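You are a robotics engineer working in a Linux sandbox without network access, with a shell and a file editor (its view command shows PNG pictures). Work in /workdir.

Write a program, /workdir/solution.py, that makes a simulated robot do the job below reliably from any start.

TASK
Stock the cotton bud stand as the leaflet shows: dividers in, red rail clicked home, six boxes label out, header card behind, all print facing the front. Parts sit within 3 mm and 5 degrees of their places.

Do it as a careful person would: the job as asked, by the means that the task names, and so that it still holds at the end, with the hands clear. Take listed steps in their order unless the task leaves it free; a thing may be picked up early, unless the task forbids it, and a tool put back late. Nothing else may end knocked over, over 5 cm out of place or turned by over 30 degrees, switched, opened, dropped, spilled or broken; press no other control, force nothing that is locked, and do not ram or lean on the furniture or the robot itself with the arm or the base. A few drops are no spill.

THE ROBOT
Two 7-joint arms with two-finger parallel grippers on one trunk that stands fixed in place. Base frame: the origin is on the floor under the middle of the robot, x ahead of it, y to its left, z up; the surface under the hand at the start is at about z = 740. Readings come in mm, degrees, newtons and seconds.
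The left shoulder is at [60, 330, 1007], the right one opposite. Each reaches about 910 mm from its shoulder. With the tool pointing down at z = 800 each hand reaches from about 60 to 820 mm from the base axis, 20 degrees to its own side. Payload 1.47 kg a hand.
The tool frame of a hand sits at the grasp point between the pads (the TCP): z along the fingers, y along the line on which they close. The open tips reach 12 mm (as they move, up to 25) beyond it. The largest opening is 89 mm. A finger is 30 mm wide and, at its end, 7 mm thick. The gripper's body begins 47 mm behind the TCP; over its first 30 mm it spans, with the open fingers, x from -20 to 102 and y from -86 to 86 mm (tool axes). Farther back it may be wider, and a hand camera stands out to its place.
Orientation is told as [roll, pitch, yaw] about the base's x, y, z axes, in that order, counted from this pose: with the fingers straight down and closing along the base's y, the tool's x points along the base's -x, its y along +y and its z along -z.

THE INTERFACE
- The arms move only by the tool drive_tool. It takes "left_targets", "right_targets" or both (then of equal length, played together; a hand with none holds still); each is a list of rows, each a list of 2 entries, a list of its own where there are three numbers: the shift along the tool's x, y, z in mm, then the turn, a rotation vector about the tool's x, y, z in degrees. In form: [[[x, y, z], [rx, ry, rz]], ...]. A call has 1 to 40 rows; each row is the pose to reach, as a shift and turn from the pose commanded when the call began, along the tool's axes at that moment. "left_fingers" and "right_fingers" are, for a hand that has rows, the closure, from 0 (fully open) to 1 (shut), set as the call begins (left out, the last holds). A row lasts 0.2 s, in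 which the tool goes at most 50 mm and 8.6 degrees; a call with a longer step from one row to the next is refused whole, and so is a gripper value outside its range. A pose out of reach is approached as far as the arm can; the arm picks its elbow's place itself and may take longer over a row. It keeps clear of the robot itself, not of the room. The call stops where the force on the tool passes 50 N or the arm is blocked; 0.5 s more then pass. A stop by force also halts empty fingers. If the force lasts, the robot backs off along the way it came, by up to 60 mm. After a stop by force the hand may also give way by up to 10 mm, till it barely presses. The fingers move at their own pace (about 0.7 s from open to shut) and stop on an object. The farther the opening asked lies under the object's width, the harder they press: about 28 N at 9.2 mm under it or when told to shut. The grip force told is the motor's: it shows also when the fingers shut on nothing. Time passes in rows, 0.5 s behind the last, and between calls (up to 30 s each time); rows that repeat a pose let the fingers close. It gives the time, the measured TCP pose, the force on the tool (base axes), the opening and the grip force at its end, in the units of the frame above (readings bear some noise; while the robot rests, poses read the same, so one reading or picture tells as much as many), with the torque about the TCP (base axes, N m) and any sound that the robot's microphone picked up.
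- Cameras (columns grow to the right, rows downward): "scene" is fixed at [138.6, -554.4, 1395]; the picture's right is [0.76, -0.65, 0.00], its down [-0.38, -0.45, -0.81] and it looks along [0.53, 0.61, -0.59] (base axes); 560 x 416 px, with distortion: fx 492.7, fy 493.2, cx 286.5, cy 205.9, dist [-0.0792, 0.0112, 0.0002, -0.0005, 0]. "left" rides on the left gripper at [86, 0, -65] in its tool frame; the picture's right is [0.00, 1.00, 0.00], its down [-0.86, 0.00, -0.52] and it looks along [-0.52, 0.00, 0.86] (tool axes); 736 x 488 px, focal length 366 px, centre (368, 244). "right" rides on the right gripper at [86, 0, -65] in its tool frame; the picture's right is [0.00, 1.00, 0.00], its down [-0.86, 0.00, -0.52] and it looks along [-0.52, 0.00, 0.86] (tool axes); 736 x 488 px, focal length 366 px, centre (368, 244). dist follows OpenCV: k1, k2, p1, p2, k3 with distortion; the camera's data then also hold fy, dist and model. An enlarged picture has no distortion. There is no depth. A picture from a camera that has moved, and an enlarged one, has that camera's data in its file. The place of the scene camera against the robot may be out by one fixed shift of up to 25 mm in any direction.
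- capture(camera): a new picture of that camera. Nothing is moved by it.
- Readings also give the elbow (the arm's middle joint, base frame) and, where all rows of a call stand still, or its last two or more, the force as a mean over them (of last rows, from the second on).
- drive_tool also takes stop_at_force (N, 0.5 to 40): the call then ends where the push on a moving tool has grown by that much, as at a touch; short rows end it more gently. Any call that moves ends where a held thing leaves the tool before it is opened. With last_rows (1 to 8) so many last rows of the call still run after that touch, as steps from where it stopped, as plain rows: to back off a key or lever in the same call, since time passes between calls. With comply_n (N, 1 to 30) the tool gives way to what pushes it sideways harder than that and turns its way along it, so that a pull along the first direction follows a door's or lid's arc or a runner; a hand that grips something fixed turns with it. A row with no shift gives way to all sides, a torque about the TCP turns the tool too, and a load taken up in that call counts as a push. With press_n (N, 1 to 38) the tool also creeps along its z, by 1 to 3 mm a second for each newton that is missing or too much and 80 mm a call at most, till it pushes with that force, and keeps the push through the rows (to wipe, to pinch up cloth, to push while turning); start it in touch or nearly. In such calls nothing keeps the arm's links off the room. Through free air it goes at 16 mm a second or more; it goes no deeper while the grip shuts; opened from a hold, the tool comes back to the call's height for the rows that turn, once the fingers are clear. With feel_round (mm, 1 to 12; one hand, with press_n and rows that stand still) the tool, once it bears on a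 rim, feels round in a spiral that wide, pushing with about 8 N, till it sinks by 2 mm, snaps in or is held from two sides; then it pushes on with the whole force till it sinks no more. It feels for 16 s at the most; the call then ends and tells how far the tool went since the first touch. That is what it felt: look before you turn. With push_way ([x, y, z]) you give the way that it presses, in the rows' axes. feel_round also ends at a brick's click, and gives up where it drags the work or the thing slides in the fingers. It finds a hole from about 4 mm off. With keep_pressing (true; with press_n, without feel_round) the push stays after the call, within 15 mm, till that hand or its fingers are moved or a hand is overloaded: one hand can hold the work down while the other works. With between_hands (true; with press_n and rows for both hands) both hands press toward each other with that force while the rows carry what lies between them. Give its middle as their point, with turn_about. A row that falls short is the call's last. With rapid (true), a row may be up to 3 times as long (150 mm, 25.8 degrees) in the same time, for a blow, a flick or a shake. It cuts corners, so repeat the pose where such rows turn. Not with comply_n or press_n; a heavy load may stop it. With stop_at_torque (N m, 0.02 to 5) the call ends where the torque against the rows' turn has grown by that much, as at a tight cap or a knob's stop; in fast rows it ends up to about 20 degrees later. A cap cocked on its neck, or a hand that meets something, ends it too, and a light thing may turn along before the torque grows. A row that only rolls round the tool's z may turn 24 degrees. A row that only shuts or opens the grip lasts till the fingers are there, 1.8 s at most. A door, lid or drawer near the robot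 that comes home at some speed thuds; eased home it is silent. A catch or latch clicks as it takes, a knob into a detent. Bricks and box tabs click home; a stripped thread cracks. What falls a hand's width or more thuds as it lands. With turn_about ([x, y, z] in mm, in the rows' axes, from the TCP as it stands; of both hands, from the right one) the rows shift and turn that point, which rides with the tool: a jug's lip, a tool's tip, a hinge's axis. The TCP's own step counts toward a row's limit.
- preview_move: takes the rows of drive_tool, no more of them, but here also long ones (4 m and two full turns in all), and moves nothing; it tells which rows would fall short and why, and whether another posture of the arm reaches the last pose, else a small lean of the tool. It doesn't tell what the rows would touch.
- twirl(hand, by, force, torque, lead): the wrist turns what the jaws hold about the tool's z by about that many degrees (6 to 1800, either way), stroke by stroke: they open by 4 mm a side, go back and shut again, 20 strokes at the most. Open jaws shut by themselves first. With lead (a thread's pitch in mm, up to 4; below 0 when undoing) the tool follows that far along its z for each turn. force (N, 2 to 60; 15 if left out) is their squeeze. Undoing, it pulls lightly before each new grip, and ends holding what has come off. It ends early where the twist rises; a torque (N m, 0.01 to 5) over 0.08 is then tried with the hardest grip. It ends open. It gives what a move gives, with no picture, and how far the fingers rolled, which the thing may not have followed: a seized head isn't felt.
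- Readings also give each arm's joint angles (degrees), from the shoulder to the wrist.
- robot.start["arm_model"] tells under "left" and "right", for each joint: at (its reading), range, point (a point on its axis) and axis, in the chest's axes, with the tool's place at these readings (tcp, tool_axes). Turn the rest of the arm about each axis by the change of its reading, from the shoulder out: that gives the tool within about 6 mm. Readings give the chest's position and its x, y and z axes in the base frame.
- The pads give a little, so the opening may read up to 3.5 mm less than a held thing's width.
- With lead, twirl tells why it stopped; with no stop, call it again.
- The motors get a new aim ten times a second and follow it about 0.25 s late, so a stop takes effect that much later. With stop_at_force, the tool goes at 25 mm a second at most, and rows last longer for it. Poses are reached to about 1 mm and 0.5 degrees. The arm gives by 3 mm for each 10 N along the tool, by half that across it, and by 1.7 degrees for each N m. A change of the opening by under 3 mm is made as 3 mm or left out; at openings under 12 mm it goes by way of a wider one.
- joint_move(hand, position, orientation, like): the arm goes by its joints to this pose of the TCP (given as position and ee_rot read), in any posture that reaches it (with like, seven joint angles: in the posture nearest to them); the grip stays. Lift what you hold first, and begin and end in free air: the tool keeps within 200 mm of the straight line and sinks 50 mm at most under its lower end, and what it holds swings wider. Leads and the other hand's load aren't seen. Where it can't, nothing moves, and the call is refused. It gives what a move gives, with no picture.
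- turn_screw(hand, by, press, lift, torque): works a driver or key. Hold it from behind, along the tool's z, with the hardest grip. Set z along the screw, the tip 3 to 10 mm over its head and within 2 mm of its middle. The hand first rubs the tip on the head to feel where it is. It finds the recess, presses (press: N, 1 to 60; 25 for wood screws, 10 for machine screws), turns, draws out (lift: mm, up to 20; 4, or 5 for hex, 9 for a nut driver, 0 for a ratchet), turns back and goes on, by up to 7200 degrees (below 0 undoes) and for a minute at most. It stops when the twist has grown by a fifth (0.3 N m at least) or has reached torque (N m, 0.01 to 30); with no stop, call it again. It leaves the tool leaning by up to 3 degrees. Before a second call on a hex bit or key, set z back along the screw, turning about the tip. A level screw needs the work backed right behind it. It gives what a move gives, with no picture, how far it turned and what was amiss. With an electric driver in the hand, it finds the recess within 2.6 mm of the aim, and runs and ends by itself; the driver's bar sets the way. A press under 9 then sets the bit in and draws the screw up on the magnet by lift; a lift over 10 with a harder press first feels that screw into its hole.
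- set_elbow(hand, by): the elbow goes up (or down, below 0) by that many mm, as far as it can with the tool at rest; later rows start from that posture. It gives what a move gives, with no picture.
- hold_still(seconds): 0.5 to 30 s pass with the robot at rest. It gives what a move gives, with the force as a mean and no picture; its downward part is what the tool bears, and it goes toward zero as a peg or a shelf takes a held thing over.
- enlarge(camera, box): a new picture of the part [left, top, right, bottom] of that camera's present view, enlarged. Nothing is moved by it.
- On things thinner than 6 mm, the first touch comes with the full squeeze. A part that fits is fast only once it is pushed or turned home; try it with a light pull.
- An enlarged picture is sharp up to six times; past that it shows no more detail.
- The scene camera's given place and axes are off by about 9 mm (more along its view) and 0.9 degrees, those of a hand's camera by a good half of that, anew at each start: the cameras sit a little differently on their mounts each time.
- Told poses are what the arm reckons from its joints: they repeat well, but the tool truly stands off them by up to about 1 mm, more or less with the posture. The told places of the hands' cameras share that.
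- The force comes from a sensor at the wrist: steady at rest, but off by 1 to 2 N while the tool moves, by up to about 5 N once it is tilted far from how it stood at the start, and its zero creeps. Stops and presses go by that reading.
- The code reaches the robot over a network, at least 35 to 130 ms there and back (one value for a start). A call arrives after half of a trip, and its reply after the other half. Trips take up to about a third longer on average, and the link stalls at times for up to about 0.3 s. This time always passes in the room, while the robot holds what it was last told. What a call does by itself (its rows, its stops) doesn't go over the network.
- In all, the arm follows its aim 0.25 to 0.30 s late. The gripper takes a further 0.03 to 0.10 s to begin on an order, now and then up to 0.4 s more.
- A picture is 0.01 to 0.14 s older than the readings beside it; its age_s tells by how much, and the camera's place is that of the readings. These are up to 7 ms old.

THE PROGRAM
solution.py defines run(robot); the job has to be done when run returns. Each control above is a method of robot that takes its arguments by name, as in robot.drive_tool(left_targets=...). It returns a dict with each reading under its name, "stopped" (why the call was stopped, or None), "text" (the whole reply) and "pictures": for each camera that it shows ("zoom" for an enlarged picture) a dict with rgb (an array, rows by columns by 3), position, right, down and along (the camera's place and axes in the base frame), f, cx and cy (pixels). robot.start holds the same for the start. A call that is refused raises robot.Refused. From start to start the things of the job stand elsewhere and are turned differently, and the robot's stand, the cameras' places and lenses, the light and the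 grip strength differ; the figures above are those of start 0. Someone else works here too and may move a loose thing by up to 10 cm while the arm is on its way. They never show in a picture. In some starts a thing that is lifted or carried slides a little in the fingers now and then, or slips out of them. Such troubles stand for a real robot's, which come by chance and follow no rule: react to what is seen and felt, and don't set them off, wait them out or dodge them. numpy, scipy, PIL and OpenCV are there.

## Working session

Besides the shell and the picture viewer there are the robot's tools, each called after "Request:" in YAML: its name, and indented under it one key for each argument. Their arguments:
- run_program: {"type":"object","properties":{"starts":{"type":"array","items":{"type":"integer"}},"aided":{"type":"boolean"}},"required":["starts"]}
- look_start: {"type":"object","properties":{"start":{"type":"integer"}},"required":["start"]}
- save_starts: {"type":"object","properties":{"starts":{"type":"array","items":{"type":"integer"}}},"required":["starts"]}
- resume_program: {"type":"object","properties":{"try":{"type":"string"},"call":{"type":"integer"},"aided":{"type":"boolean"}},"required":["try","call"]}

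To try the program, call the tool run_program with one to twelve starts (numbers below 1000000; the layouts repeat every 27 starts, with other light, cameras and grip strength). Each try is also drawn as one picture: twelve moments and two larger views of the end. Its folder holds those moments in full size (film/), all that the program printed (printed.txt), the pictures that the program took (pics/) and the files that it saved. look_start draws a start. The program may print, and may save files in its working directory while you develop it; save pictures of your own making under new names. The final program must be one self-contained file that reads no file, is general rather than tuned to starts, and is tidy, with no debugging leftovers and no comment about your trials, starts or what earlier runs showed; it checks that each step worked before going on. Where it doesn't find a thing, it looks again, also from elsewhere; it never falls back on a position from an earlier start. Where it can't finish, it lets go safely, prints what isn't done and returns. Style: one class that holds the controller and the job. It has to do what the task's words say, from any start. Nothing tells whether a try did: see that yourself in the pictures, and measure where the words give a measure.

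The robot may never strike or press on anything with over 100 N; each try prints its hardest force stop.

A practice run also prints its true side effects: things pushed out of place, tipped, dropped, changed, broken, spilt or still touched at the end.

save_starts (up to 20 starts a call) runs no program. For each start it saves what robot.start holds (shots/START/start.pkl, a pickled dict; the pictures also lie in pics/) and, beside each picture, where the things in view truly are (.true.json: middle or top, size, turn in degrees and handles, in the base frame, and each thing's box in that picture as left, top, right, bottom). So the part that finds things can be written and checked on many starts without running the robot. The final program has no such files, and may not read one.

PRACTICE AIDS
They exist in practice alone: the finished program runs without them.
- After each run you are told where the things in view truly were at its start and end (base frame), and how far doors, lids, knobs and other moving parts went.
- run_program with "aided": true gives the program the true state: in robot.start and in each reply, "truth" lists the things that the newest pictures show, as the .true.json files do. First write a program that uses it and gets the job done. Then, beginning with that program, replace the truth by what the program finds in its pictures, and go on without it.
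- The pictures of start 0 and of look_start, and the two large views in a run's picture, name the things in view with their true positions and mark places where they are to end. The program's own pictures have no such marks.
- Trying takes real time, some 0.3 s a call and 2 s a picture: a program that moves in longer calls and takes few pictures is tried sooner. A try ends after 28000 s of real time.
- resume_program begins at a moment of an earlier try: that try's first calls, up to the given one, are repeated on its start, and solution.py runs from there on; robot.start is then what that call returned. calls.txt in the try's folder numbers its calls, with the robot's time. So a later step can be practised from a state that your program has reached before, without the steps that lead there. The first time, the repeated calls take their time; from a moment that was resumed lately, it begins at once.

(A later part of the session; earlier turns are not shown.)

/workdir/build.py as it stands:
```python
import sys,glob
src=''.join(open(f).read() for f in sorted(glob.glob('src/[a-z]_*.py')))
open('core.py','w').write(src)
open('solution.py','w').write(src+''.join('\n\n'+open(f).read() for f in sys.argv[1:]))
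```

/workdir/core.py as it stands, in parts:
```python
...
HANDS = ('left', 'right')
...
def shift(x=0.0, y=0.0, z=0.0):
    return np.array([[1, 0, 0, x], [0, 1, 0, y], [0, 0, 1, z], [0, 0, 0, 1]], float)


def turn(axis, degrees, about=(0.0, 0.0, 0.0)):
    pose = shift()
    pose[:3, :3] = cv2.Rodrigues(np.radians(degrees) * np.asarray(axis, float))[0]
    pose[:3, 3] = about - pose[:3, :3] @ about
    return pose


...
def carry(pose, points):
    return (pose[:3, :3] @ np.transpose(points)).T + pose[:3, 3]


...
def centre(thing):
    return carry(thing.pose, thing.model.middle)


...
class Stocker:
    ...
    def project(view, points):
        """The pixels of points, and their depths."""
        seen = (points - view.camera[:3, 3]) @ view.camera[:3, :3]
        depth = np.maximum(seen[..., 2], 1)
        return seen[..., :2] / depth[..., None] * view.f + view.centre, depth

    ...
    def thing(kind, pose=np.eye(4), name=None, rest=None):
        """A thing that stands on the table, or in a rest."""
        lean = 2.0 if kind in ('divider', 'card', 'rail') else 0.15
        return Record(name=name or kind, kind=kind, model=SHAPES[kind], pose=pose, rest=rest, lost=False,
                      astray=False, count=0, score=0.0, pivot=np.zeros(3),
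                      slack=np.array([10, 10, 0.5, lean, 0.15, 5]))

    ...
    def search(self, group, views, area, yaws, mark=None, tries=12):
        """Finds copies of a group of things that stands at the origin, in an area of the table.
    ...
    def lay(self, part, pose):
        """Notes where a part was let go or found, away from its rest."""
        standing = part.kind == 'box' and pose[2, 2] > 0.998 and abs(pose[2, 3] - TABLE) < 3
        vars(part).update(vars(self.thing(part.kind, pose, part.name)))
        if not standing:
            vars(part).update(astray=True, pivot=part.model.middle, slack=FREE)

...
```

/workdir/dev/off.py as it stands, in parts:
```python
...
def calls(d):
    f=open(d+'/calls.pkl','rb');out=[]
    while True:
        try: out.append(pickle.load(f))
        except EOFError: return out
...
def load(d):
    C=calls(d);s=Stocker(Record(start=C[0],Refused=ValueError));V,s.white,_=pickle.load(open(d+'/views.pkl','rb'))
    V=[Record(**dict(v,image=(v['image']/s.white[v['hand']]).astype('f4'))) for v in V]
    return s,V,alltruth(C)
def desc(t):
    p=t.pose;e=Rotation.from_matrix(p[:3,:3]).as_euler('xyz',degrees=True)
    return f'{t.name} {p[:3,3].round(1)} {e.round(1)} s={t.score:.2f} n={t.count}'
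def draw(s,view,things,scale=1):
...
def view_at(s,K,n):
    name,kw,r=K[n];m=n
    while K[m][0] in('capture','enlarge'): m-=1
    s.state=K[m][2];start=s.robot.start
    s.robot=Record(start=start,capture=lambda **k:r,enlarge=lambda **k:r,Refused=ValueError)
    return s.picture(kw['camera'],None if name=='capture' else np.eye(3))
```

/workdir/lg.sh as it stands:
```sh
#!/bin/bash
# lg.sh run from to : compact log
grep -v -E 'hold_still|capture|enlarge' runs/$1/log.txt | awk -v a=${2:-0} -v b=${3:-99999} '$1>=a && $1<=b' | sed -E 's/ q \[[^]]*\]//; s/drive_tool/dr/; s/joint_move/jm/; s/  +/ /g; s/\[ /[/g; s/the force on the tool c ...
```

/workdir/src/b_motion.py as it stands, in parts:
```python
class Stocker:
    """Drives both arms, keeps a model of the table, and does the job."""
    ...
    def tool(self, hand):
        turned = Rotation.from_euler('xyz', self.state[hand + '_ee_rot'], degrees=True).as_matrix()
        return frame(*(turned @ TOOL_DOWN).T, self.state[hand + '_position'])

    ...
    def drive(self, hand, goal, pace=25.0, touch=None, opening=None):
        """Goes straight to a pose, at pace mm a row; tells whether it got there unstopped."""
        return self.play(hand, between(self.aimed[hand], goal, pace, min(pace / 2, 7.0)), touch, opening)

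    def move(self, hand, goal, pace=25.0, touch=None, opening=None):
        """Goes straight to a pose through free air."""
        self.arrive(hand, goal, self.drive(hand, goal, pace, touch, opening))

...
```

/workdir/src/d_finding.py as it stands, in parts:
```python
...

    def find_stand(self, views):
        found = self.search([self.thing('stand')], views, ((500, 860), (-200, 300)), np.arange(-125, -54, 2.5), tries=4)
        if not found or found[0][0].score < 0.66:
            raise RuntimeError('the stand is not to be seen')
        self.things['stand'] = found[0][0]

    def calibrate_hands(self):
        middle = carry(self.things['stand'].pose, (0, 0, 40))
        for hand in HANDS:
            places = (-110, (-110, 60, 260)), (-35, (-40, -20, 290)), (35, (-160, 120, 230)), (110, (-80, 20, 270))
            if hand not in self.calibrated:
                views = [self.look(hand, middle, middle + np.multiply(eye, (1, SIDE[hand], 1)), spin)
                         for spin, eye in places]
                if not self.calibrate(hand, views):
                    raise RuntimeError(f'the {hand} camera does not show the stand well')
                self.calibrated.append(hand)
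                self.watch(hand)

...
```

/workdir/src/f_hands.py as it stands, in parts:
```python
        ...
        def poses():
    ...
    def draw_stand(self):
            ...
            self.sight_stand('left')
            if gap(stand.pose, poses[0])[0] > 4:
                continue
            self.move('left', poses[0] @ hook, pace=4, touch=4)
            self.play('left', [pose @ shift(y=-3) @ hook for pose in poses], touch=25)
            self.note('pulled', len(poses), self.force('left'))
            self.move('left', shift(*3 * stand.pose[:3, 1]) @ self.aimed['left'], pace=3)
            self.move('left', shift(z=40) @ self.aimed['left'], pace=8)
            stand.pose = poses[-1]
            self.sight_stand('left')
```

Request:
run_program:
  starts: [4,7,9,10,19,21]
  aided: true

```text
start 4: the program crashed; ended at 15 s after 13 calls; force stops 0; side effects: none; picture: runs/031_start4/film.png
truly, at the start (base frame, mm): cotton bud stand middle [679.0, 33.0, 780.0], turned -93.0 degrees; lane divider middle [745.0, 455.0, 798.0], turned 26.0 degrees; lane divider middle [595.0, -375.0, 798.0], turned 17.0 degrees; header card middle [727.0, 491.0, 841.0], turned 26.0 degrees; new bud box middle [518.0, 348.0, 778.0], turned -131.0 degrees; new bud box middle [613.0, 289.0, 778.0], turned 90.0 degrees; new bud box middle [771.0, 316.0, 778.0], turned -94.0 degrees; new bud box middle [470.0, -210.0, 778.0], turned 62.0 degrees; new bud box middle [586.0, -235.0, 778.0], turned -81.0 degrees; new bud box middle [739.0, -227.0, 778.0], turned -72.0 degrees; price rail middle [517.0, 72.0, 761.0], turned -80.0 degrees; rail rest middle [517.0, 72.0, 747.0], turned -80.0 degrees
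truly, at the end (base frame, mm): cotton bud stand middle [679.0, 33.0, 780.0], turned -93.0 degrees; lane divider middle [745.0, 455.0, 798.0], turned 26.0 degrees; lane divider middle [595.0, -375.0, 798.0], turned 17.0 degrees; header card middle [727.0, 491.0, 841.0], turned 26.0 degrees; new bud box middle [518.0, 348.0, 778.0], turned -131.0 degrees; new bud box middle [613.0, 289.0, 778.0], turned 90.0 degrees; new bud box middle [771.0, 316.0, 778.0], turned -94.0 degrees; new bud box middle [470.0, -210.0, 778.0], turned 62.0 degrees; new bud box middle [586.0, -235.0, 778.0], turned -81.0 degrees; new bud box middle [739.0, -227.0, 778.0], turned -72.0 degrees; price rail middle [517.0, 72.0, 761.0], turned -80.0 degrees; almond tester middle [520.0, -485.0, 792.0], turned -10.0 degrees; wild fig tester middle [605.0, -475.0, 792.0], turned -78.0 degrees; divider rest middle [595.0, -375.0, 755.0], turned 17.0 degrees; olive leaf tester middle [690.0, -485.0, 792.0], turned -110.0 degrees; almond ticket middle [480.0, -635.0, 771.0], turned -90.0 degrees
keep 4
Traceback (most recent call last):
  File "solution.py", line 1734, in run
    s.take_stock(0)
    ~~~~~~~~~~~~^^^
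  File "solution.py", line 1052, in take_stock
    self.find_stand(views)
    ~~~~~~~~~~~~~~~^^^^^^^
  File "solution.py", line 997, in find_stand
    raise RuntimeError('the stand is not to be seen')
RuntimeError: the stand is not to be seen

start 7: the program ran to its end; ended at 740 s after 442 calls; force stops 0; side effects: none; picture: runs/031_start7/film.png
truly, at the start (base frame, mm): cotton bud stand middle [655.0, 117.0, 780.0], turned -88.0 degrees; lane divider middle [552.0, 482.0, 798.0], turned -12.0 degrees; lane divider middle [544.0, -294.0, 798.0], turned -15.0 degrees; header card middle [560.0, 522.0, 841.0], turned -12.0 degrees; new bud box middle [501.0, 355.0, 778.0], turned -177.0 degrees; new bud box middle [613.0, 368.0, 778.0], turned 96.0 degrees; new bud box middle [705.0, 371.0, 778.0], turned -82.0 degrees; new bud box middle [528.0, -150.0, 778.0], turned 72.0 degrees; new bud box middle [625.0, -179.0, 778.0], turned -98.0 degrees; new bud box middle [721.0, -192.0, 778.0], turned -110.0 degrees; price rail middle [475.0, 104.0, 761.0], turned -80.0 degrees; rail rest middle [475.0, 104.0, 747.0], turned -80.0 degrees; divider rest middle [544.0, -294.0, 755.0], turned -15.0 degrees; almond tester middle [520.0, -435.0, 792.0], turned -10.0 degrees; wild fig tester middle [605.0, -425.0, 792.0], turned -78.0 degrees; card rest middle [556.0, 501.0, 755.0], turned -12.0 degrees
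truly, at the end (base frame, mm): cotton bud stand middle [655.0, 117.0, 780.0], turned -88.0 degrees; lane divider middle [652.0, 174.0, 798.0], turned 2.0 degrees; lane divider middle [655.0, 59.0, 799.0], turned 2.0 degrees; header card middle [572.0, 134.0, 796.0], turned -82.0 degrees; new bud box middle [387.0, 296.0, 768.0], turned -113.0 degrees; new bud box middle [613.0, 368.0, 778.0], turned 96.0 degrees; new bud box middle [675.0, 367.0, 778.0], turned -82.0 degrees; new bud box middle [528.0, -150.0, 778.0], turned 72.0 degrees; new bud box middle [609.0, -156.0, 761.0], turned -93.0 degrees; new bud box middle [711.0, -183.0, 761.0], turned -100.0 degrees; price rail middle [585.0, 114.0, 762.0], turned -88.0 degrees; rail rest middle [474.0, 104.0, 747.0], turned -80.0 degrees; leaflet middle [901.0, 34.0, 873.0], turned -92.0 degrees; divider rest middle [544.0, -294.0, 755.0], turned -16.0 degrees
keep 3
3 the box 3 slipped out of the fingers
4 the box 1 is not where it was
4 the box 1 slipped out of the fingers
5 the box 2 slipped out of the fingers
6 the fingers did not close on the box 4
6 the fingers did not close on the box 4
7 the fingers did not close on the box 4
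7 the fingers did not close on the box 4
8 the box 5 slipped out of the fingers
9 the card slipped out of the fingers
cpu 68 calls 442

start 9: the program crashed; ended at 16 s after 14 calls; force stops 0; side effects: none; picture: runs/031_start9/film.png
truly, at the start (base frame, mm): cotton bud stand middle [686.0, 44.0, 780.0], turned -88.0 degrees; lane divider middle [737.0, 434.0, 798.0], turned 3.0 degrees; lane divider middle [610.0, -355.0, 798.0], turned -12.0 degrees; header card middle [735.0, 474.0, 841.0], turned 3.0 degrees; new bud box middle [547.0, 346.0, 778.0], turned -90.0 degrees; new bud box middle [617.0, 316.0, 778.0], turned 92.0 degrees; new bud box middle [774.0, 312.0, 778.0], turned -81.0 degrees; new bud box middle [482.0, -251.0, 778.0], turned 95.0 degrees; new bud box middle [619.0, -223.0, 778.0], turned -91.0 degrees; new bud box middle [773.0, -283.0, 778.0], turned -8.0 degrees; price rail middle [476.0, 50.0, 761.0], turned -96.0 degrees; large wash carton middle [400.0, 728.0, 807.0], turned -96.0 degrees; price card middle [290.0, 730.0, 776.0], turned -180.0 degrees; price card rest middle [290.0, 730.0, 751.0], turned -180.0 degrees; small cream carton middle [500.0, 730.0, 785.0], turned -177.0 degrees; divider rest middle [610.0, -355.0, 755.0], turned -12.0 degrees
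truly, at the end (base frame, mm): cotton bud stand middle [686.0, 44.0, 780.0], turned -88.0 degrees; lane divider middle [737.0, 434.0, 798.0], turned 3.0 degrees; lane divider middle [610.0, -355.0, 798.0], turned -12.0 degrees; header card middle [735.0, 474.0, 841.0], turned 3.0 degrees; new bud box middle [547.0, 346.0, 778.0], turned -90.0 degrees; new bud box middle [617.0, 316.0, 778.0], turned 92.0 degrees; new bud box middle [774.0, 312.0, 778.0], turned -81.0 degrees; new bud box middle [482.0, -251.0, 778.0], turned 95.0 degrees; new bud box middle [619.0, -223.0, 778.0], turned -91.0 degrees; new bud box middle [773.0, -283.0, 778.0], turned -8.0 degrees; price rail middle [476.0, 50.0, 761.0], turned -96.0 degrees; almond tester middle [520.0, -485.0, 792.0], turned -10.0 degrees; wild fig tester middle [605.0, -475.0, 792.0], turned -78.0 degrees; divider rest middle [610.0, -355.0, 755.0], turned -12.0 degrees; olive leaf tester middle [690.0, -485.0, 792.0], turned -110.0 degrees; almond ticket middle [480.0, -635.0, 771.0], turned -90.0 degrees
keep 0
Traceback (most recent call last):
  File "solution.py", line 1734, in run
    s.take_stock(0)
    ~~~~~~~~~~~~^^^
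  File "solution.py", line 1052, in take_stock
    self.find_stand(views)
    ~~~~~~~~~~~~~~~^^^^^^^
  File "solution.py", line 997, in find_stand
    raise RuntimeError('the stand is not to be seen')
RuntimeError: the stand is not to be seen

start 10: the program ran to its end; ended at 687 s after 415 calls; force stops 0; side effects: none; picture: runs/031_start10/film.png
truly, at the start (base frame, mm): cotton bud stand middle [669.0, 41.0, 780.0], turned -100.0 degrees; lane divider middle [590.0, 435.0, 798.0], turned 11.0 degrees; lane divider middle [678.0, -368.0, 798.0], turned 26.0 degrees; header card middle [583.0, 474.0, 841.0], turned 11.0 degrees; new bud box middle [441.0, 340.0, 778.0], turned 24.0 degrees; new bud box middle [572.0, 311.0, 778.0], turned 64.0 degrees; new bud box middle [703.0, 302.0, 778.0], turned -93.0 degrees; new bud box middle [485.0, -210.0, 778.0], turned 70.0 degrees; new bud box middle [618.0, -235.0, 778.0], turned -108.0 degrees; new bud box middle [725.0, -226.0, 778.0], turned -95.0 degrees; price rail middle [465.0, 61.0, 761.0], turned -92.0 degrees; almond ticket middle [480.0, -635.0, 771.0], turned -90.0 degrees; wild fig ticket middle [480.0, -710.0, 771.0], turned -90.0 degrees; ticket rest middle [480.0, -710.0, 751.0], turned -90.0 degrees; tester stand middle [595.0, -710.0, 757.0], turned -90.0 degrees; almond tester middle [520.0, -485.0, 792.0], turned -10.0 degrees
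truly, at the end (base frame, mm): cotton bud stand middle [653.0, 40.0, 780.0], turned -94.0 degrees; lane divider middle [657.0, 98.0, 798.0], turned -4.0 degrees; lane divider middle [647.0, -17.0, 798.0], turned -4.0 degrees; header card middle [666.0, 489.0, 863.0], turned 8.0 degrees; new bud box middle [576.0, 314.0, 761.0], turned 18.0 degrees; new bud box middle [687.0, 175.0, 867.0], turned -86.0 degrees; new bud box middle [526.0, -131.0, 799.0], turned -172.0 degrees; new bud box middle [472.0, -46.0, 775.0], turned -102.0 degrees; new bud box middle [667.0, 37.0, 865.0], turned -6.0 degrees; price rail middle [584.0, 46.0, 762.0], turned -94.0 degrees; rail rest middle [464.0, 61.0, 747.0], turned -92.0 degrees; divider rest middle [678.0, -368.0, 755.0], turned 26.0 degrees; card rest middle [586.0, 456.0, 755.0], turned 8.0 degrees; leaflet middle [918.0, 46.0, 873.0], turned -89.0 degrees; wild fig tester middle [605.0, -475.0, 792.0], turned -78.0 degrees; almond tester middle [520.0, -485.0, 792.0], turned -10.0 degrees
keep 3
3 the left hand did not get through
3 the box 2 slipped out of the fingers
4 the box 1 slipped out of the fingers
5 the box 5 slipped out of the fingers
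6 the box 6 slipped out of the fingers
7 the box 3 slipped out of the fingers
8 the box 4 slipped out of the fingers
9 no card can be brought to its place
9 no card can be brought to its place
cpu 68 calls 415

start 19: the program ran to its end; ended at 766 s after 413 calls; force stops 0; side effects: none; picture: runs/031_start19/film.png
truly, at the start (base frame, mm): cotton bud stand middle [753.0, 85.0, 780.0], turned -88.0 degrees; lane divider middle [693.0, 503.0, 798.0], turned 13.0 degrees; lane divider middle [583.0, -308.0, 798.0], turned 7.0 degrees; header card middle [684.0, 543.0, 841.0], turned 13.0 degrees; new bud box middle [560.0, 391.0, 778.0], turned -88.0 degrees; new bud box middle [641.0, 381.0, 778.0], turned 100.0 degrees; new bud box middle [724.0, 370.0, 778.0], turned -90.0 degrees; new bud box middle [453.0, -108.0, 778.0], turned 92.0 degrees; new bud box middle [641.0, -182.0, 778.0], turned -77.0 degrees; new bud box middle [757.0, -176.0, 778.0], turned -80.0 degrees; price rail middle [569.0, 95.0, 761.0], turned -74.0 degrees; rail rest middle [569.0, 95.0, 747.0], turned -74.0 degrees; divider rest middle [583.0, -308.0, 755.0], turned 7.0 degrees; almond tester middle [570.0, -435.0, 792.0], turned -10.0 degrees
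truly, at the end (base frame, mm): cotton bud stand middle [753.0, 85.0, 780.0], turned -88.0 degrees; lane divider middle [636.0, 156.0, 754.0], turned 8.0 degrees; lane divider middle [513.0, -212.0, 742.0], turned -2.0 degrees; header card middle [765.0, 560.0, 863.0], turned 13.0 degrees; new bud box middle [585.0, 235.0, 789.0], turned -95.0 degrees; new bud box middle [682.0, 219.0, 820.0], turned -163.0 degrees; new bud box middle [813.0, 354.0, 761.0], turned -4.0 degrees; new bud box middle [526.0, -44.0, 778.0], turned -17.0 degrees; new bud box middle [645.0, -181.0, 778.0], turned -75.0 degrees; new bud box middle [731.0, -179.0, 778.0], turned -79.0 degrees; price rail middle [595.0, 91.0, 756.0], turned -72.0 degrees; divider rest middle [583.0, -308.0, 755.0], turned 7.0 degrees; wild fig tester middle [655.0, -425.0, 792.0], turned -78.0 degrees; olive leaf tester middle [740.0, -435.0, 792.0], turned -110.0 degrees; almond tester middle [570.0, -435.0, 792.0], turned -10.0 degrees; card rest middle [690.0, 520.0, 755.0], turned 13.0 degrees
keep 0
0 the right divider slipped out of the fingers
1 the left divider slipped out of the fingers
2 the rail slipped out of the fingers
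3 the box 1 slipped out of the fingers
4 the box 2 slipped out of the fingers
5 the box 4 slipped out of the fingers
6 the box 6 is not to be seen in the hand
6 the box 6 slipped out of the fingers
7 the box 5 slipped out of the fingers
8 the box 3 slipped out of the fingers
9 no card can be brought to its place
9 no card can be brought to its place
cpu 117 calls 413

start 21: the program ran to its end; ended at 888 s after 508 calls; force stops 0; side effects: none; picture: runs/031_start21/film.png
truly, at the start (base frame, mm): cotton bud stand middle [706.0, -38.0, 780.0], turned -88.0 degrees; lane divider middle [685.0, 338.0, 798.0], turned -7.0 degrees; lane divider middle [503.0, -418.0, 798.0], turned 4.0 degrees; header card middle [691.0, 379.0, 841.0], turned -7.0 degrees; new bud box middle [494.0, 214.0, 778.0], turned -74.0 degrees; new bud box middle [608.0, 210.0, 778.0], turned 90.0 degrees; new bud box middle [683.0, 233.0, 778.0], turned -84.0 degrees; new bud box middle [438.0, -299.0, 778.0], turned 83.0 degrees; new bud box middle [619.0, -322.0, 778.0], turned -90.0 degrees; new bud box middle [722.0, -283.0, 778.0], turned 37.0 degrees; price rail middle [529.0, -37.0, 761.0], turned -107.0 degrees; divider rest middle [503.0, -418.0, 755.0], turned 4.0 degrees; rail rest middle [529.0, -37.0, 747.0], turned -107.0 degrees; card rest middle [688.0, 358.0, 755.0], turned -7.0 degrees; almond tester middle [520.0, -585.0, 792.0], turned -10.0 degrees; wild fig tester middle [605.0, -575.0, 792.0], turned -78.0 degrees
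truly, at the end (base frame, mm): cotton bud stand middle [706.0, -38.0, 780.0], turned -88.0 degrees; lane divider middle [685.0, 179.0, 820.0], turned 18.0 degrees; lane divider middle [599.0, -70.0, 759.0], turned 165.0 degrees; header card middle [773.0, 368.0, 863.0], turned -7.0 degrees; new bud box middle [411.0, 157.0, 761.0], turned -85.0 degrees; new bud box middle [608.0, 210.0, 778.0], turned 90.0 degrees; new bud box middle [684.0, 233.0, 778.0], turned -84.0 degrees; new bud box middle [495.0, -247.0, 786.0], turned 133.0 degrees; new bud box middle [570.0, -331.0, 778.0], turned -90.0 degrees; new bud box middle [704.0, -264.0, 778.0], turned 8.0 degrees; price rail middle [578.0, -39.0, 763.0], turned -94.0 degrees; card rest middle [688.0, 357.0, 755.0], turned -7.0 degrees; divider rest middle [503.0, -418.0, 755.0], turned 4.0 degrees; rail rest middle [529.0, -37.0, 747.0], turned -107.0 degrees; leaflet middle [909.0, -68.0, 873.0], turned -90.0 degrees; wild fig tester middle [605.0, -575.0, 792.0], turned -78.0 degrees
keep 0
0 the right divider is not to be seen in the hand
0 the right divider slipped out of the fingers
1 the left divider slipped out of the fingers
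2 the rail slipped out of the fingers
3 the box 6 slipped out of the fingers
4 the box 2 slipped out of the fingers
5 the box 3 slipped out of the fingers
6 the box 4 slipped out of the fingers
7 the box 1 is not where it was
7 then the box 1 is not to be found
7 the box 1 is not where it was
7 then the box 1 is not to be found
8 the fingers did not close on the box 5
8 then the box 1 is not to be found
8 the fingers did not close on the box 5
8 then the box 1 is not to be found
9 no card can be brought to its place
9 then the box 1 is not to be found
9 no card can be brought to its place
9 then the box 1 is not to be found
cpu 106 calls 508
```

```bash
cd /workdir; export OMP_NUM_THREADS=1 OPENBLAS_NUM_THREADS=1; cat >> dev/off.py <<'E'
def fresh(d):
    C=calls('runs/'+d);s=Stocker(Record(start=C[0],Refused=ValueError))
    L=[l for l in open(f'runs/{d}/log.txt') if l[0].isdigit() and l.split()[1]!='#']
    return s,{int(l.split()[0]):c for l,c in zip(L,C[1:])}
def shots(K,a=0,b=9999): return [n for n in K if a<=n<=b and K[n][0] in('capture','enlarge')]
E
cat > t.py <<'E'
from dev.off import *
ims=[]
for d in ('031_start4','031_start9'):
    s,K=fresh(d);V=[view_at(s,K,n) for n in shots(K)[:4]]
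    found=s.search([s.thing('stand')], V, ((500, 860), (-200, 300)), np.arange(-125, -54, 2.5), tries=4)
    for f in found: print(desc(f[0]))
    ims.append(np.hstack([draw(s,v,found[0]) for v in (V[0],V[2])]))
cv2.imwrite('o.png',np.vstack(ims))
E
python t.py; W=220 ./lg.sh 031_start10 165 215 | grep -B12 -A6 Traceback | head -40; grep -A8 Traceback runs/031_start10/log.txt | head -14
```

```text
stand [684.8  33.2 736.1] [  0.1   0.4 -92.8] s=0.65 n=2219
stand [689.  144.8 738.9] [  0.1   0.3 -92.7] s=0.38 n=2202
stand [666.2 -75.7 738.4] [  0.1  -0.1 -92.6] s=0.34 n=2209
stand [678.9 199.  737.7] [  0.2   0.1 -92.3] s=0.31 n=2189
stand [678.5  44.4 737.4] [ -0.1  -0.  -88.2] s=0.64 n=2194
stand [683.1 157.9 738.1] [  0.    0.4 -87.8] s=0.54 n=2221
stand [690.8 -71.4 738.6] [  0.   -0.1 -88.1] s=0.45 n=2189
stand [681. 200. 739.] [  0.1   0.2 -87.9] s=0.43 n=2180
179 jm right t 297.9 [590.9, -94.4, 982.9] [-12.1, -6.8, 150.8] F [-0.4, 0.4, 0.6] w 20.1 0.1 
180 jm right t 300.4 [513.2, -211.3, 1079.7] [15.0, -24.7, 38.3] F [-0.3, 0.2, 0.4] w 20.1 0.1 
181 dr right t 302.1 [513.5, -210.9, 1079.9] [15.0, -24.7, 38.3] F [-0.3, 0.2, 0.5] w 88.4 0.0 
182 dr left t 303.9 [508.1, 297.3, 1076.7] [-17.7, -23.6, -35.1] F [-0.4, 0.1, 0.2] w 0.0 22.6 
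183 jm left t 306.8 [589.6, 261.7, 964.9] [12.5, -4.2, -157.2] F [-0.6, 0.3, -0.2] w 0.0 22.1 
184 jm left t 309.6 [641.3, 182.5, 832.4] [0.1, -0.2, 80.1] F [-0.8, 0.1, 0.2] w 0.0 22.2 
185 dr left t 310.6 [641.4, 183.0, 816.4] [0.1, -0.1, 80.2] F [-0.5, 0.1, 0.3] w 0.0 22.4 
188 # stand 14 [stand [668.8 40.9 740.1] [0. 0. -99.9] s=0.85 n=940] [0.53 -0.35 -0.37 0.08 -0.03 -0.07]
189 dr left t 314.4 [641.4, 183.3, 786.5] [0.1, -0.1, 80.2] F [-0.6, 0.0, 0.2] w 0.0 22.5 
190 dr left t 317.4 [611.1, 181.4, 790.9] [-1.1, 0.2, 85.6] F [9.4, -1.9, 0.7] w 0.0 22.9 
190 # pulled 12 [9.4 -1.9 0.7]
191 dr left t 318.2 [611.3, 181.4, 790.5] [-0.6, 0.1, 85.6] F [3.5, -0.5, 2.6] w 0.0 23.3 
191 # Traceback (most recent call last):
193 dr left t 323.3 [608.5, 182.0, 846.7] [-0.1, 0.0, 85.5] F [-0.7, 0.0, -0.1] w 0.0 22.7 
193 # plan box 2 left 1.78 42 43 [0. 0. 57.44 180. 0. 0. ]
194 dr left t 327.3 [608.5, 182.0, 846.4] [-0.1, 0.0, 85.5] F [-0.5, -0.1, -0.2] w 65.3 0.0 
195 dr left t 328.5 [636.2, 180.4, 858.7] [0.4, -0.1, 85.5] F [-0.6, 0.1, 0.1] w 65.3 0.0 
196 jm left t 329.6 [703.1, 302.8, 861.5] [0.1, 0.3, 86.9] F [-0.8, 0.0, -0.1] w 65.3 0.1 
198 # close look [box 2 [703. 302.3 740.5] [-0.1 -0. -93.3] s=0.91 n=161]
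199 dr left t 331.8 [703.2, 302.6, 862.4] [0.0, -0.1, 86.8] F [-0.7, 0.2, -0.1] w 65.3 0.1 
200 dr left t 335.8 [702.7, 302.0, 797.8] [0.1, -0.1, 86.8] F [-0.7, 0.1, 0.2] w 65.3 0.0 
201 dr left t 337.4 [702.9, 302.0, 798.1] [0.1, -0.1, 86.8] F [-0.8, 0.0, 0.0] w 43.2 19.3 
202 dr left t 338.6 [702.7, 302.2, 811.6] [0.0, -0.1, 86.8] F [-0.6, 0.2, -0.9] w 43.2 18.7 
203 dr left t 343.2 [696.2, 103.2, 956.1] [-2.6, -0.3, 81.1] F [-0.3, 0.1, -1.1] w 43.2 18.9 
204 dr left t 344.5 [693.2, 56.7, 954.1] [-3.2, 0.0, 80.1] F [-0.5, 0.1, -0.2] w 51.2 0.1 
204 # DROP [box 2 [698.8 103.1 898.7] [2.6 0.3 -98.9] s=0.94 n=577] 18 23
205 dr left t 346.1 [693.2, 56.9, 954.1] [-3.2, 0.0, 80.1] F [-0.6, 0.1, 0.0] w 0.0 22.0 
205 # Traceback (most recent call last):
207 dr left t 351.3 [691.9, 57.2, 1012.7] [-3.2, 0.0, 80.1] F [-0.5, 0.1, -0.2] w 0.0 22.8 
208 dr left t 353.2 [691.9, 57.3, 1013.0] [-3.2, 0.0, 80.1] F [-0.5, 0.0, -0.1] w 88.8 0.1 
209 jm left t 355.1 [646.8, 10.5, 982.7] [-10.6, -1.2, 77.4] F [-0.7, 0.0, 0.1] w 88.8 0.1 
212 jm left t 357.4 [600.6, -20.2, 991.3] [-19.6, -7.9, 78.2] F [-0.5, 0.0, -0.1] w 88.8 0.0 
215 jm left t 361.3 [564.3, 86.6, 992.9] [-7.3, -15.7, -0.3] F [-0.5, -0.1, 0.0] w 88.8 0.2 
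191 # Traceback (most recent call last):
  File "solution.py", line 1502, in draw_stand
    self.move('left', shift(*3 * stand.pose[:3, 1]) @ self.aimed['left'], pace=3)
    ~~~~~~~~~^^^^^^^^^^^^^^^^^^^^^^^^^^^^^^^^^^^^^^^^^^^^^^^^^^^^^^^^^^^^^^^^^^^^
  File "solution.py", line 447, in move
    self.arrive(hand, goal, self.drive(hand, goal, pace, touch, opening))
    ~~~~~~~~~~~^^^^^^^^^^^^^^^^^^^^^^^^^^^^^^^^^^^^^^^^^^^^^^^^^^^^^^^^^^
  File "solution.py", line 452, in arrive
    raise RuntimeError(f'the {hand} hand did not get through')
--
205 # Traceback (most recent call last):
  File "solution.py", line 463, in fingers
    self.play(hand, [self.aimed[hand]] * 3, opening=opening)
    ~~~~~~~~~^^^^^^^^^^^^^^^^^^^^^^^^^^^^^^^^^^^^^^^^^^^^^^^
```

View /workdir/o.png

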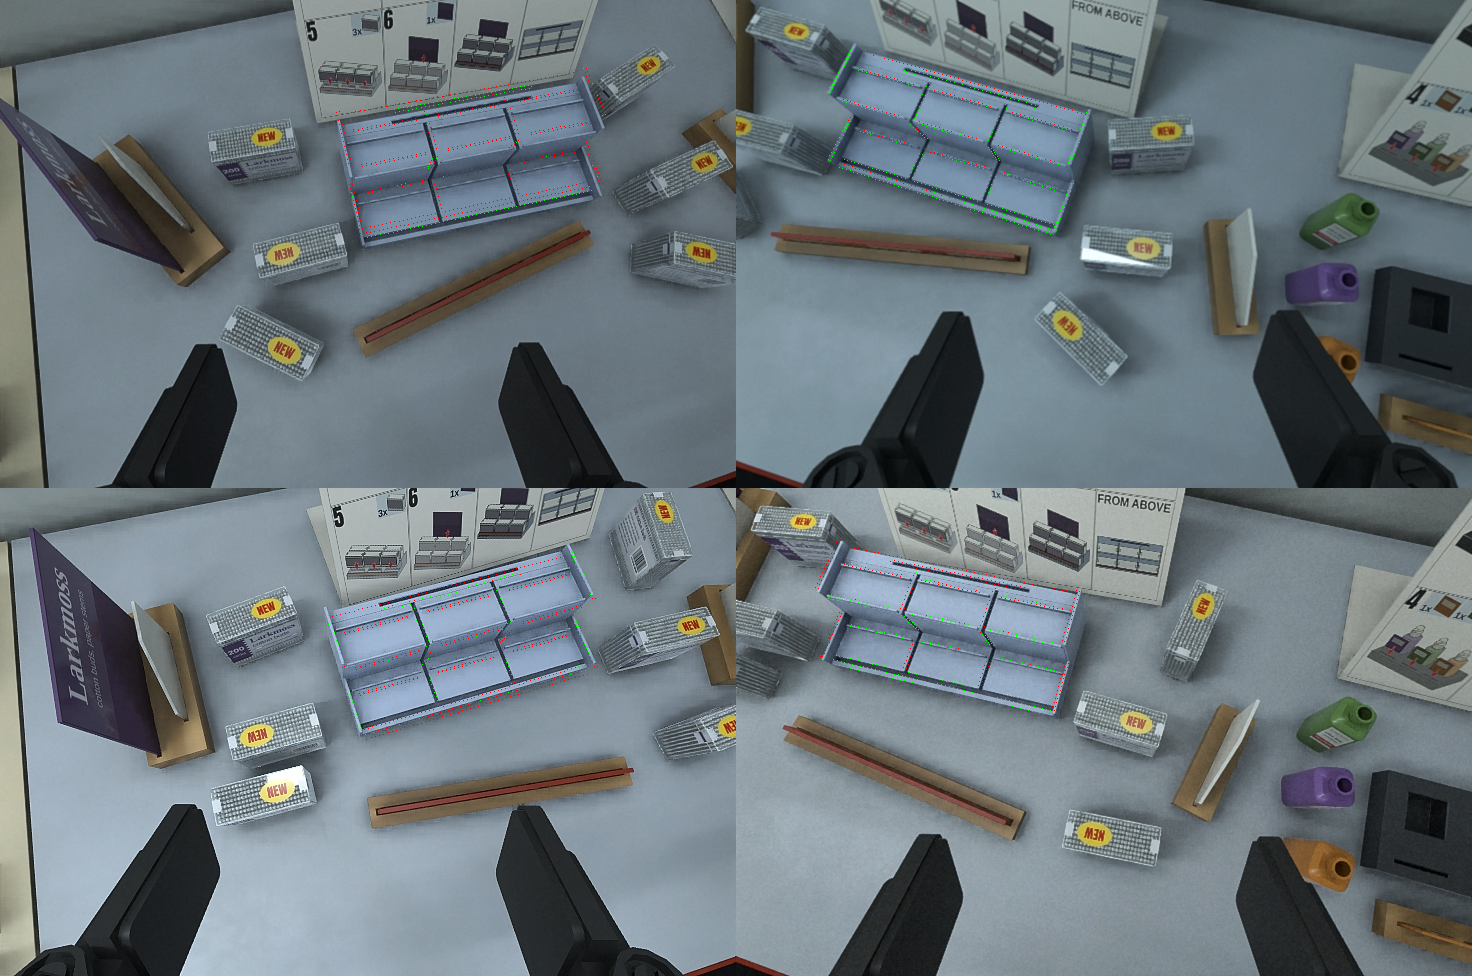

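```bash
cd /workdir; export OMP_NUM_THREADS=1 OPENBLAS_NUM_THREADS=1
python - <<'E'
p='src/d_finding.py';s=open(p).read()
a=s.index("    def find_stand");b=s.index("    def calibrate_hands")
s=s[:a]+'''    def find_stand(self, views):
        """Finds the stand, in each camera's views apart, as the cameras do not agree yet."""
        found = [stand for hand in HANDS for stand, in self.search(
            [self.thing('stand')], [view for view in views if view.hand == hand],
            ((500, 860), (-200, 300)), np.arange(-125, -54, 2.5), tries=3) if stand.score > 0.7]
        if not found:
            raise RuntimeError('the stand is not to be seen')
        self.things['stand'] = max(found, key=lambda stand: stand.score * stand.count)

'''+s[b:]
open(p,'w').write(s)
p='src/f_hands.py';s=open(p).read()
s=s.replace("""            self.move('left', shift(*3 * stand.pose[:3, 1]) @ self.aimed['left'], pace=3)
            self.move('left', shift(z=40) @ self.aimed['left'], pace=8)
            stand.pose = poses[-1]
""","""            stand.pose = poses[-1]
            self.drive('left', shift(*3 * stand.pose[:3, 1]) @ self.tool('left'), pace=3)
            self.move('left', shift(z=40) @ self.aimed['left'], pace=8)
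""")
open(p,'w').write(s)
E
python build.py
cat >> dev/off.py <<'E'
import glob
def drops(): return sorted(glob.glob('runs/*/drop*.pkl'),key=lambda f:(f.split('/')[1],int(f.split('drop')[1][:-4])))
def drop(f):
    D=pickle.load(open(f.replace('drop','snap'),'rb'));s=Stocker(Record(start=D.pop('start0'),Refused=ValueError));vars(s).update(D)
    V,name,T=pickle.load(open(f,'rb'))
    for v in V: v.image=v.image.astype('f4')
    return s,V,s.things[name],T
def rgb(s,v): return np.clip(v.image*s.white[v.hand],0,255).astype('u1')[:,:,::-1].copy()
E
cat > t.py <<'E'
from dev.off import *
for d in ('031_start4','031_start9'):
    s,K=fresh(d);V=[view_at(s,K,n) for n in shots(K)[:4]];s.find_stand(V);print(desc(s.things['stand']))
ims=[]
for i,f in enumerate(drops()):
    s,V,p,T=drop(f);im=cv2.resize(rgb(s,V[-1])[30:430,140:600],(322,280),interpolation=cv2.INTER_AREA)
    cv2.putText(im,f'{i} {p.name} {len(V)} h{p.pose[2,3]-740:.0f}',(3,15),0,.55,(0,0,255),2);ims.append(im)
while len(ims)%6: ims.append(0*ims[0])
cv2.imwrite('o.png',np.vstack([np.hstack(ims[i:i+6]) for i in range(0,len(ims),6)]))
E
python t.py
```

```text
stand [673.3  33.7 734. ] [  0.1   0.3 -92.7] s=0.98 n=1184
stand [686.4  44.2 738.4] [  0.  -0. -88.] s=0.99 n=1194
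```

View /workdir/o.png

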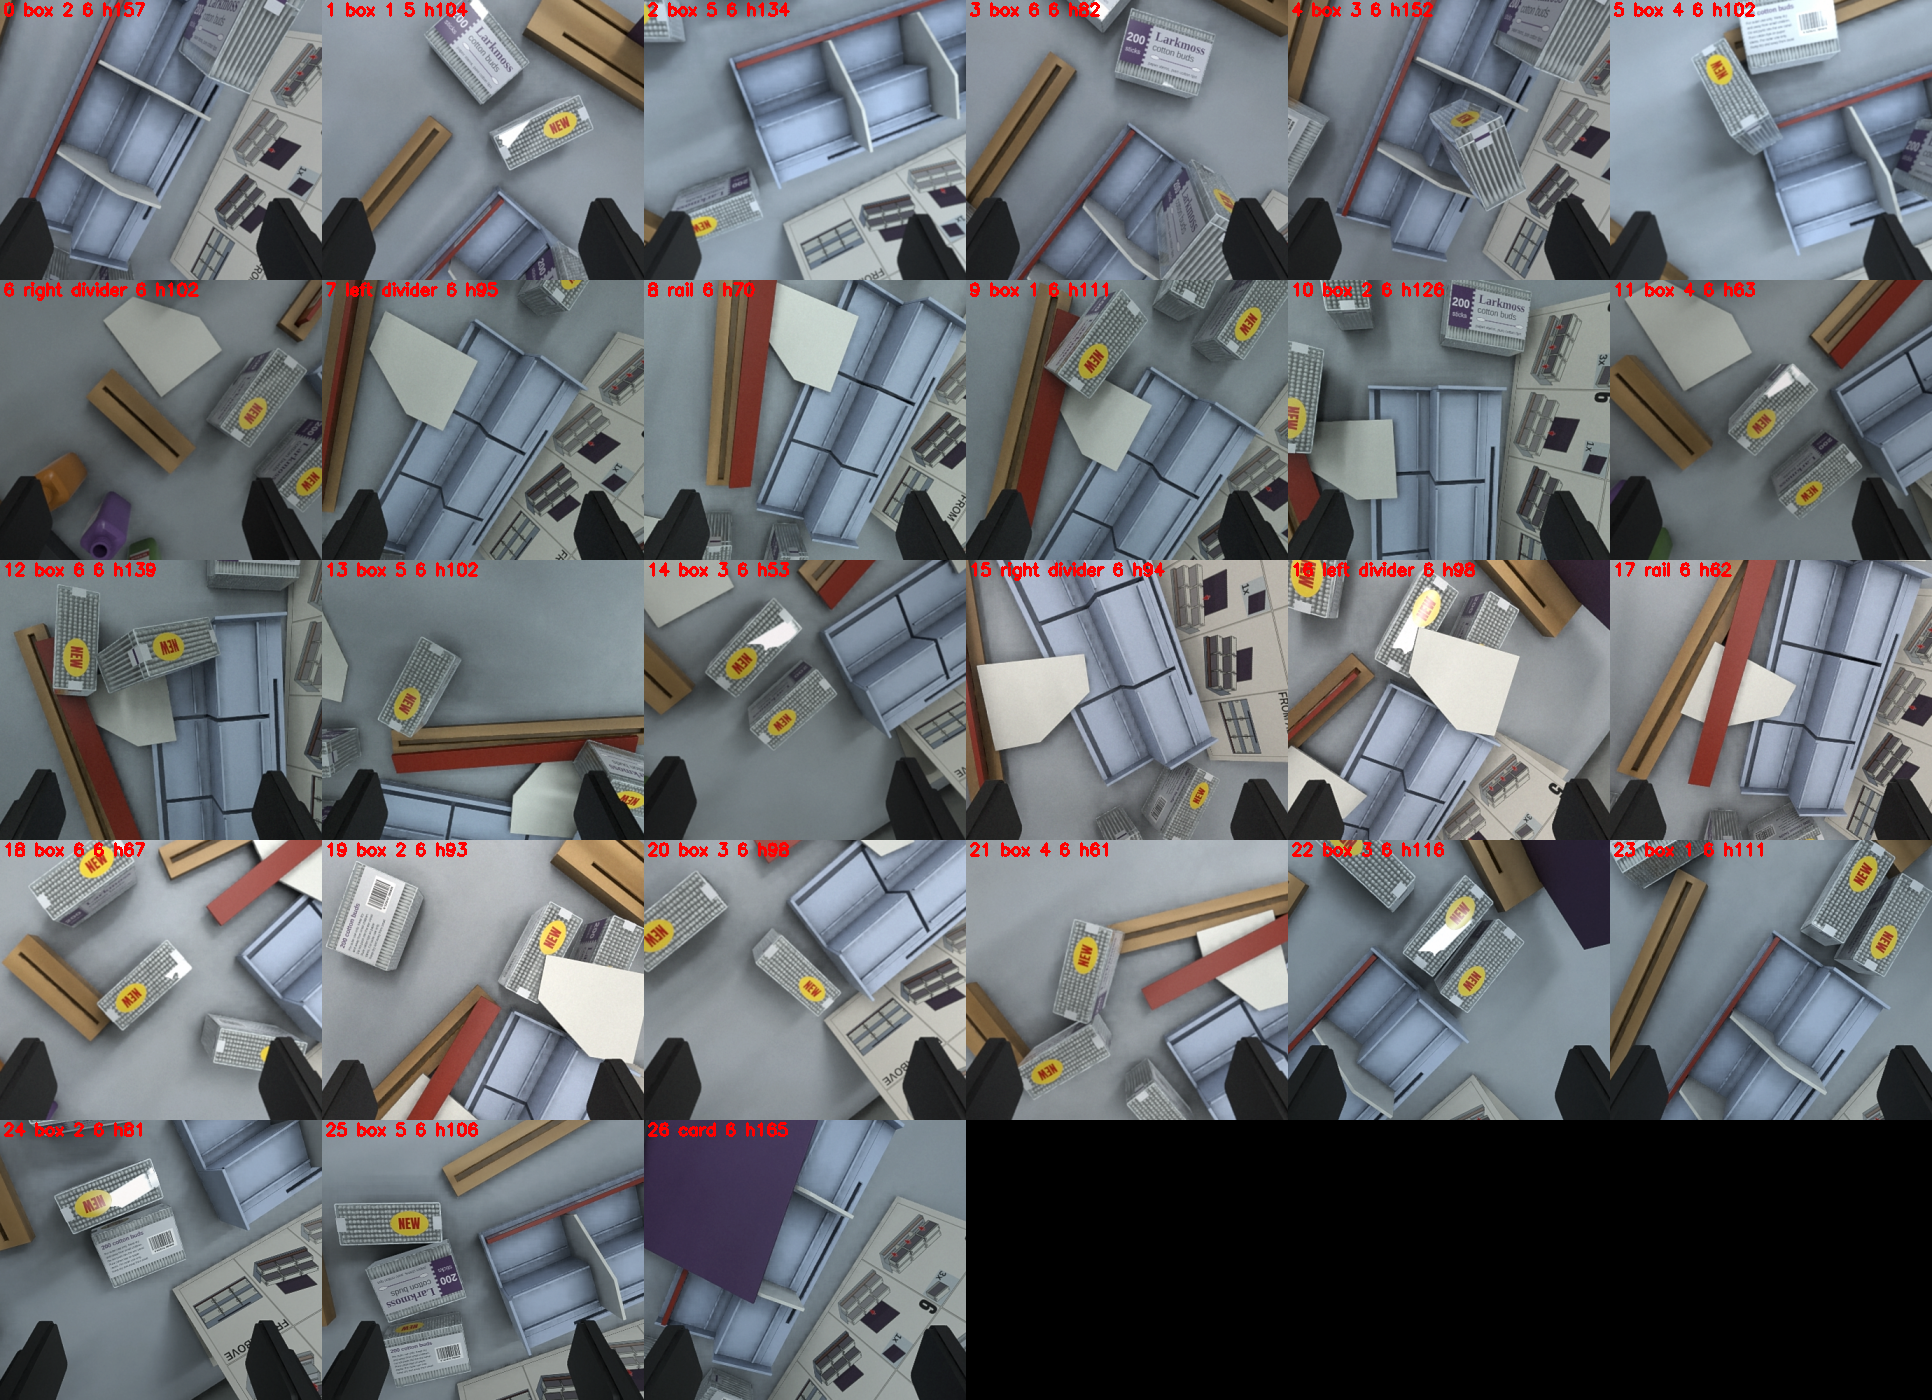

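```bash
cd /workdir; export OMP_NUM_THREADS=1 OPENBLAS_NUM_THREADS=1
cat > t.py <<'E'
from dev.off import *
F=drops()
def rect(s,v,pose,y,flip):
    xs=np.arange(-60,60,.2)*flip;zs=np.arange(82,-6,-.2);G=np.stack([*np.meshgrid(xs,[y],zs,indexing='ij')],-1)[:,0].transpose(1,0,2)
    uv=s.project(v,carry(pose,G.reshape(-1,3)))[0].reshape(len(zs),len(xs),2).astype('f4');im=cv2.remap(rgb(s,v),uv,None,cv2.INTER_CUBIC)
    for z in range(0,80,10): im[int((82-z)*5),::10]=(0,0,255)
    for x in range(-50,60,10): im[::10,int((x*flip+60)*5)]=(0,255,0)
    return im
ims=[]
for i,lie in ((1,-90),(24,90)):
    s,V,p,T=drop(F[i]);c=[t for t in T if 'box' in t['name'] and abs(t['centre'][2]-761)<2][0]['centre']
    b=s.thing('box');s.lay(b,shift(z=21.5)@turn(X,lie)@shift(z=-38))
    f=s.search([b],V,((c[0]-50,c[0]+50),(c[1]-50,c[1]+50)),np.arange(0,360,10),tries=3)
    for g in f: print(c,desc(g[0]),centre(g[0]))
    ims.append(rect(s,V[-1],f[0][0].pose,21.5*np.sign(lie),-np.sign(lie)))
cv2.imwrite('o.png',np.hstack(ims))
print(cv2.__version__,cv2.createLineSegmentDetector)
E
python t.py
```

```text
[453.0, 343.0, 761.0] box [445.1 305.4 761.7] [-90.4  -0.1 -10.9] s=0.69 n=761 [452.32 342.73 761.43]
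[453.0, 343.0, 761.0] box [448.3 307.3 762.1] [-91.8   0.4  -7.1] s=0.49 n=665 [453.   345.03 760.89]
[453.0, 343.0, 761.0] box [513.1 374.9 763.5] [-91.7  -1.8  79.1] s=0.37 n=527 [475.81 382.18 762.41]
[700.0, -179.0, 761.0] box [ 735.8 -186.6  762.2] [  91.8    0.1 -100.7] s=0.79 n=593 [ 698.47 -179.59  761.04]
[700.0, -179.0, 761.0] box [ 660.9 -172.4  761.3] [90.2  0.  79.2] s=0.70 n=727 [ 698.18 -179.53  761.16]
[700.0, -179.0, 761.0] box [ 688.4 -153.8  760.9] [ 90.    1.2 -10.7] s=0.57 n=451 [ 681.32 -191.16  760.87]
4.12.0 <built-in function createLineSegmentDetector>
```

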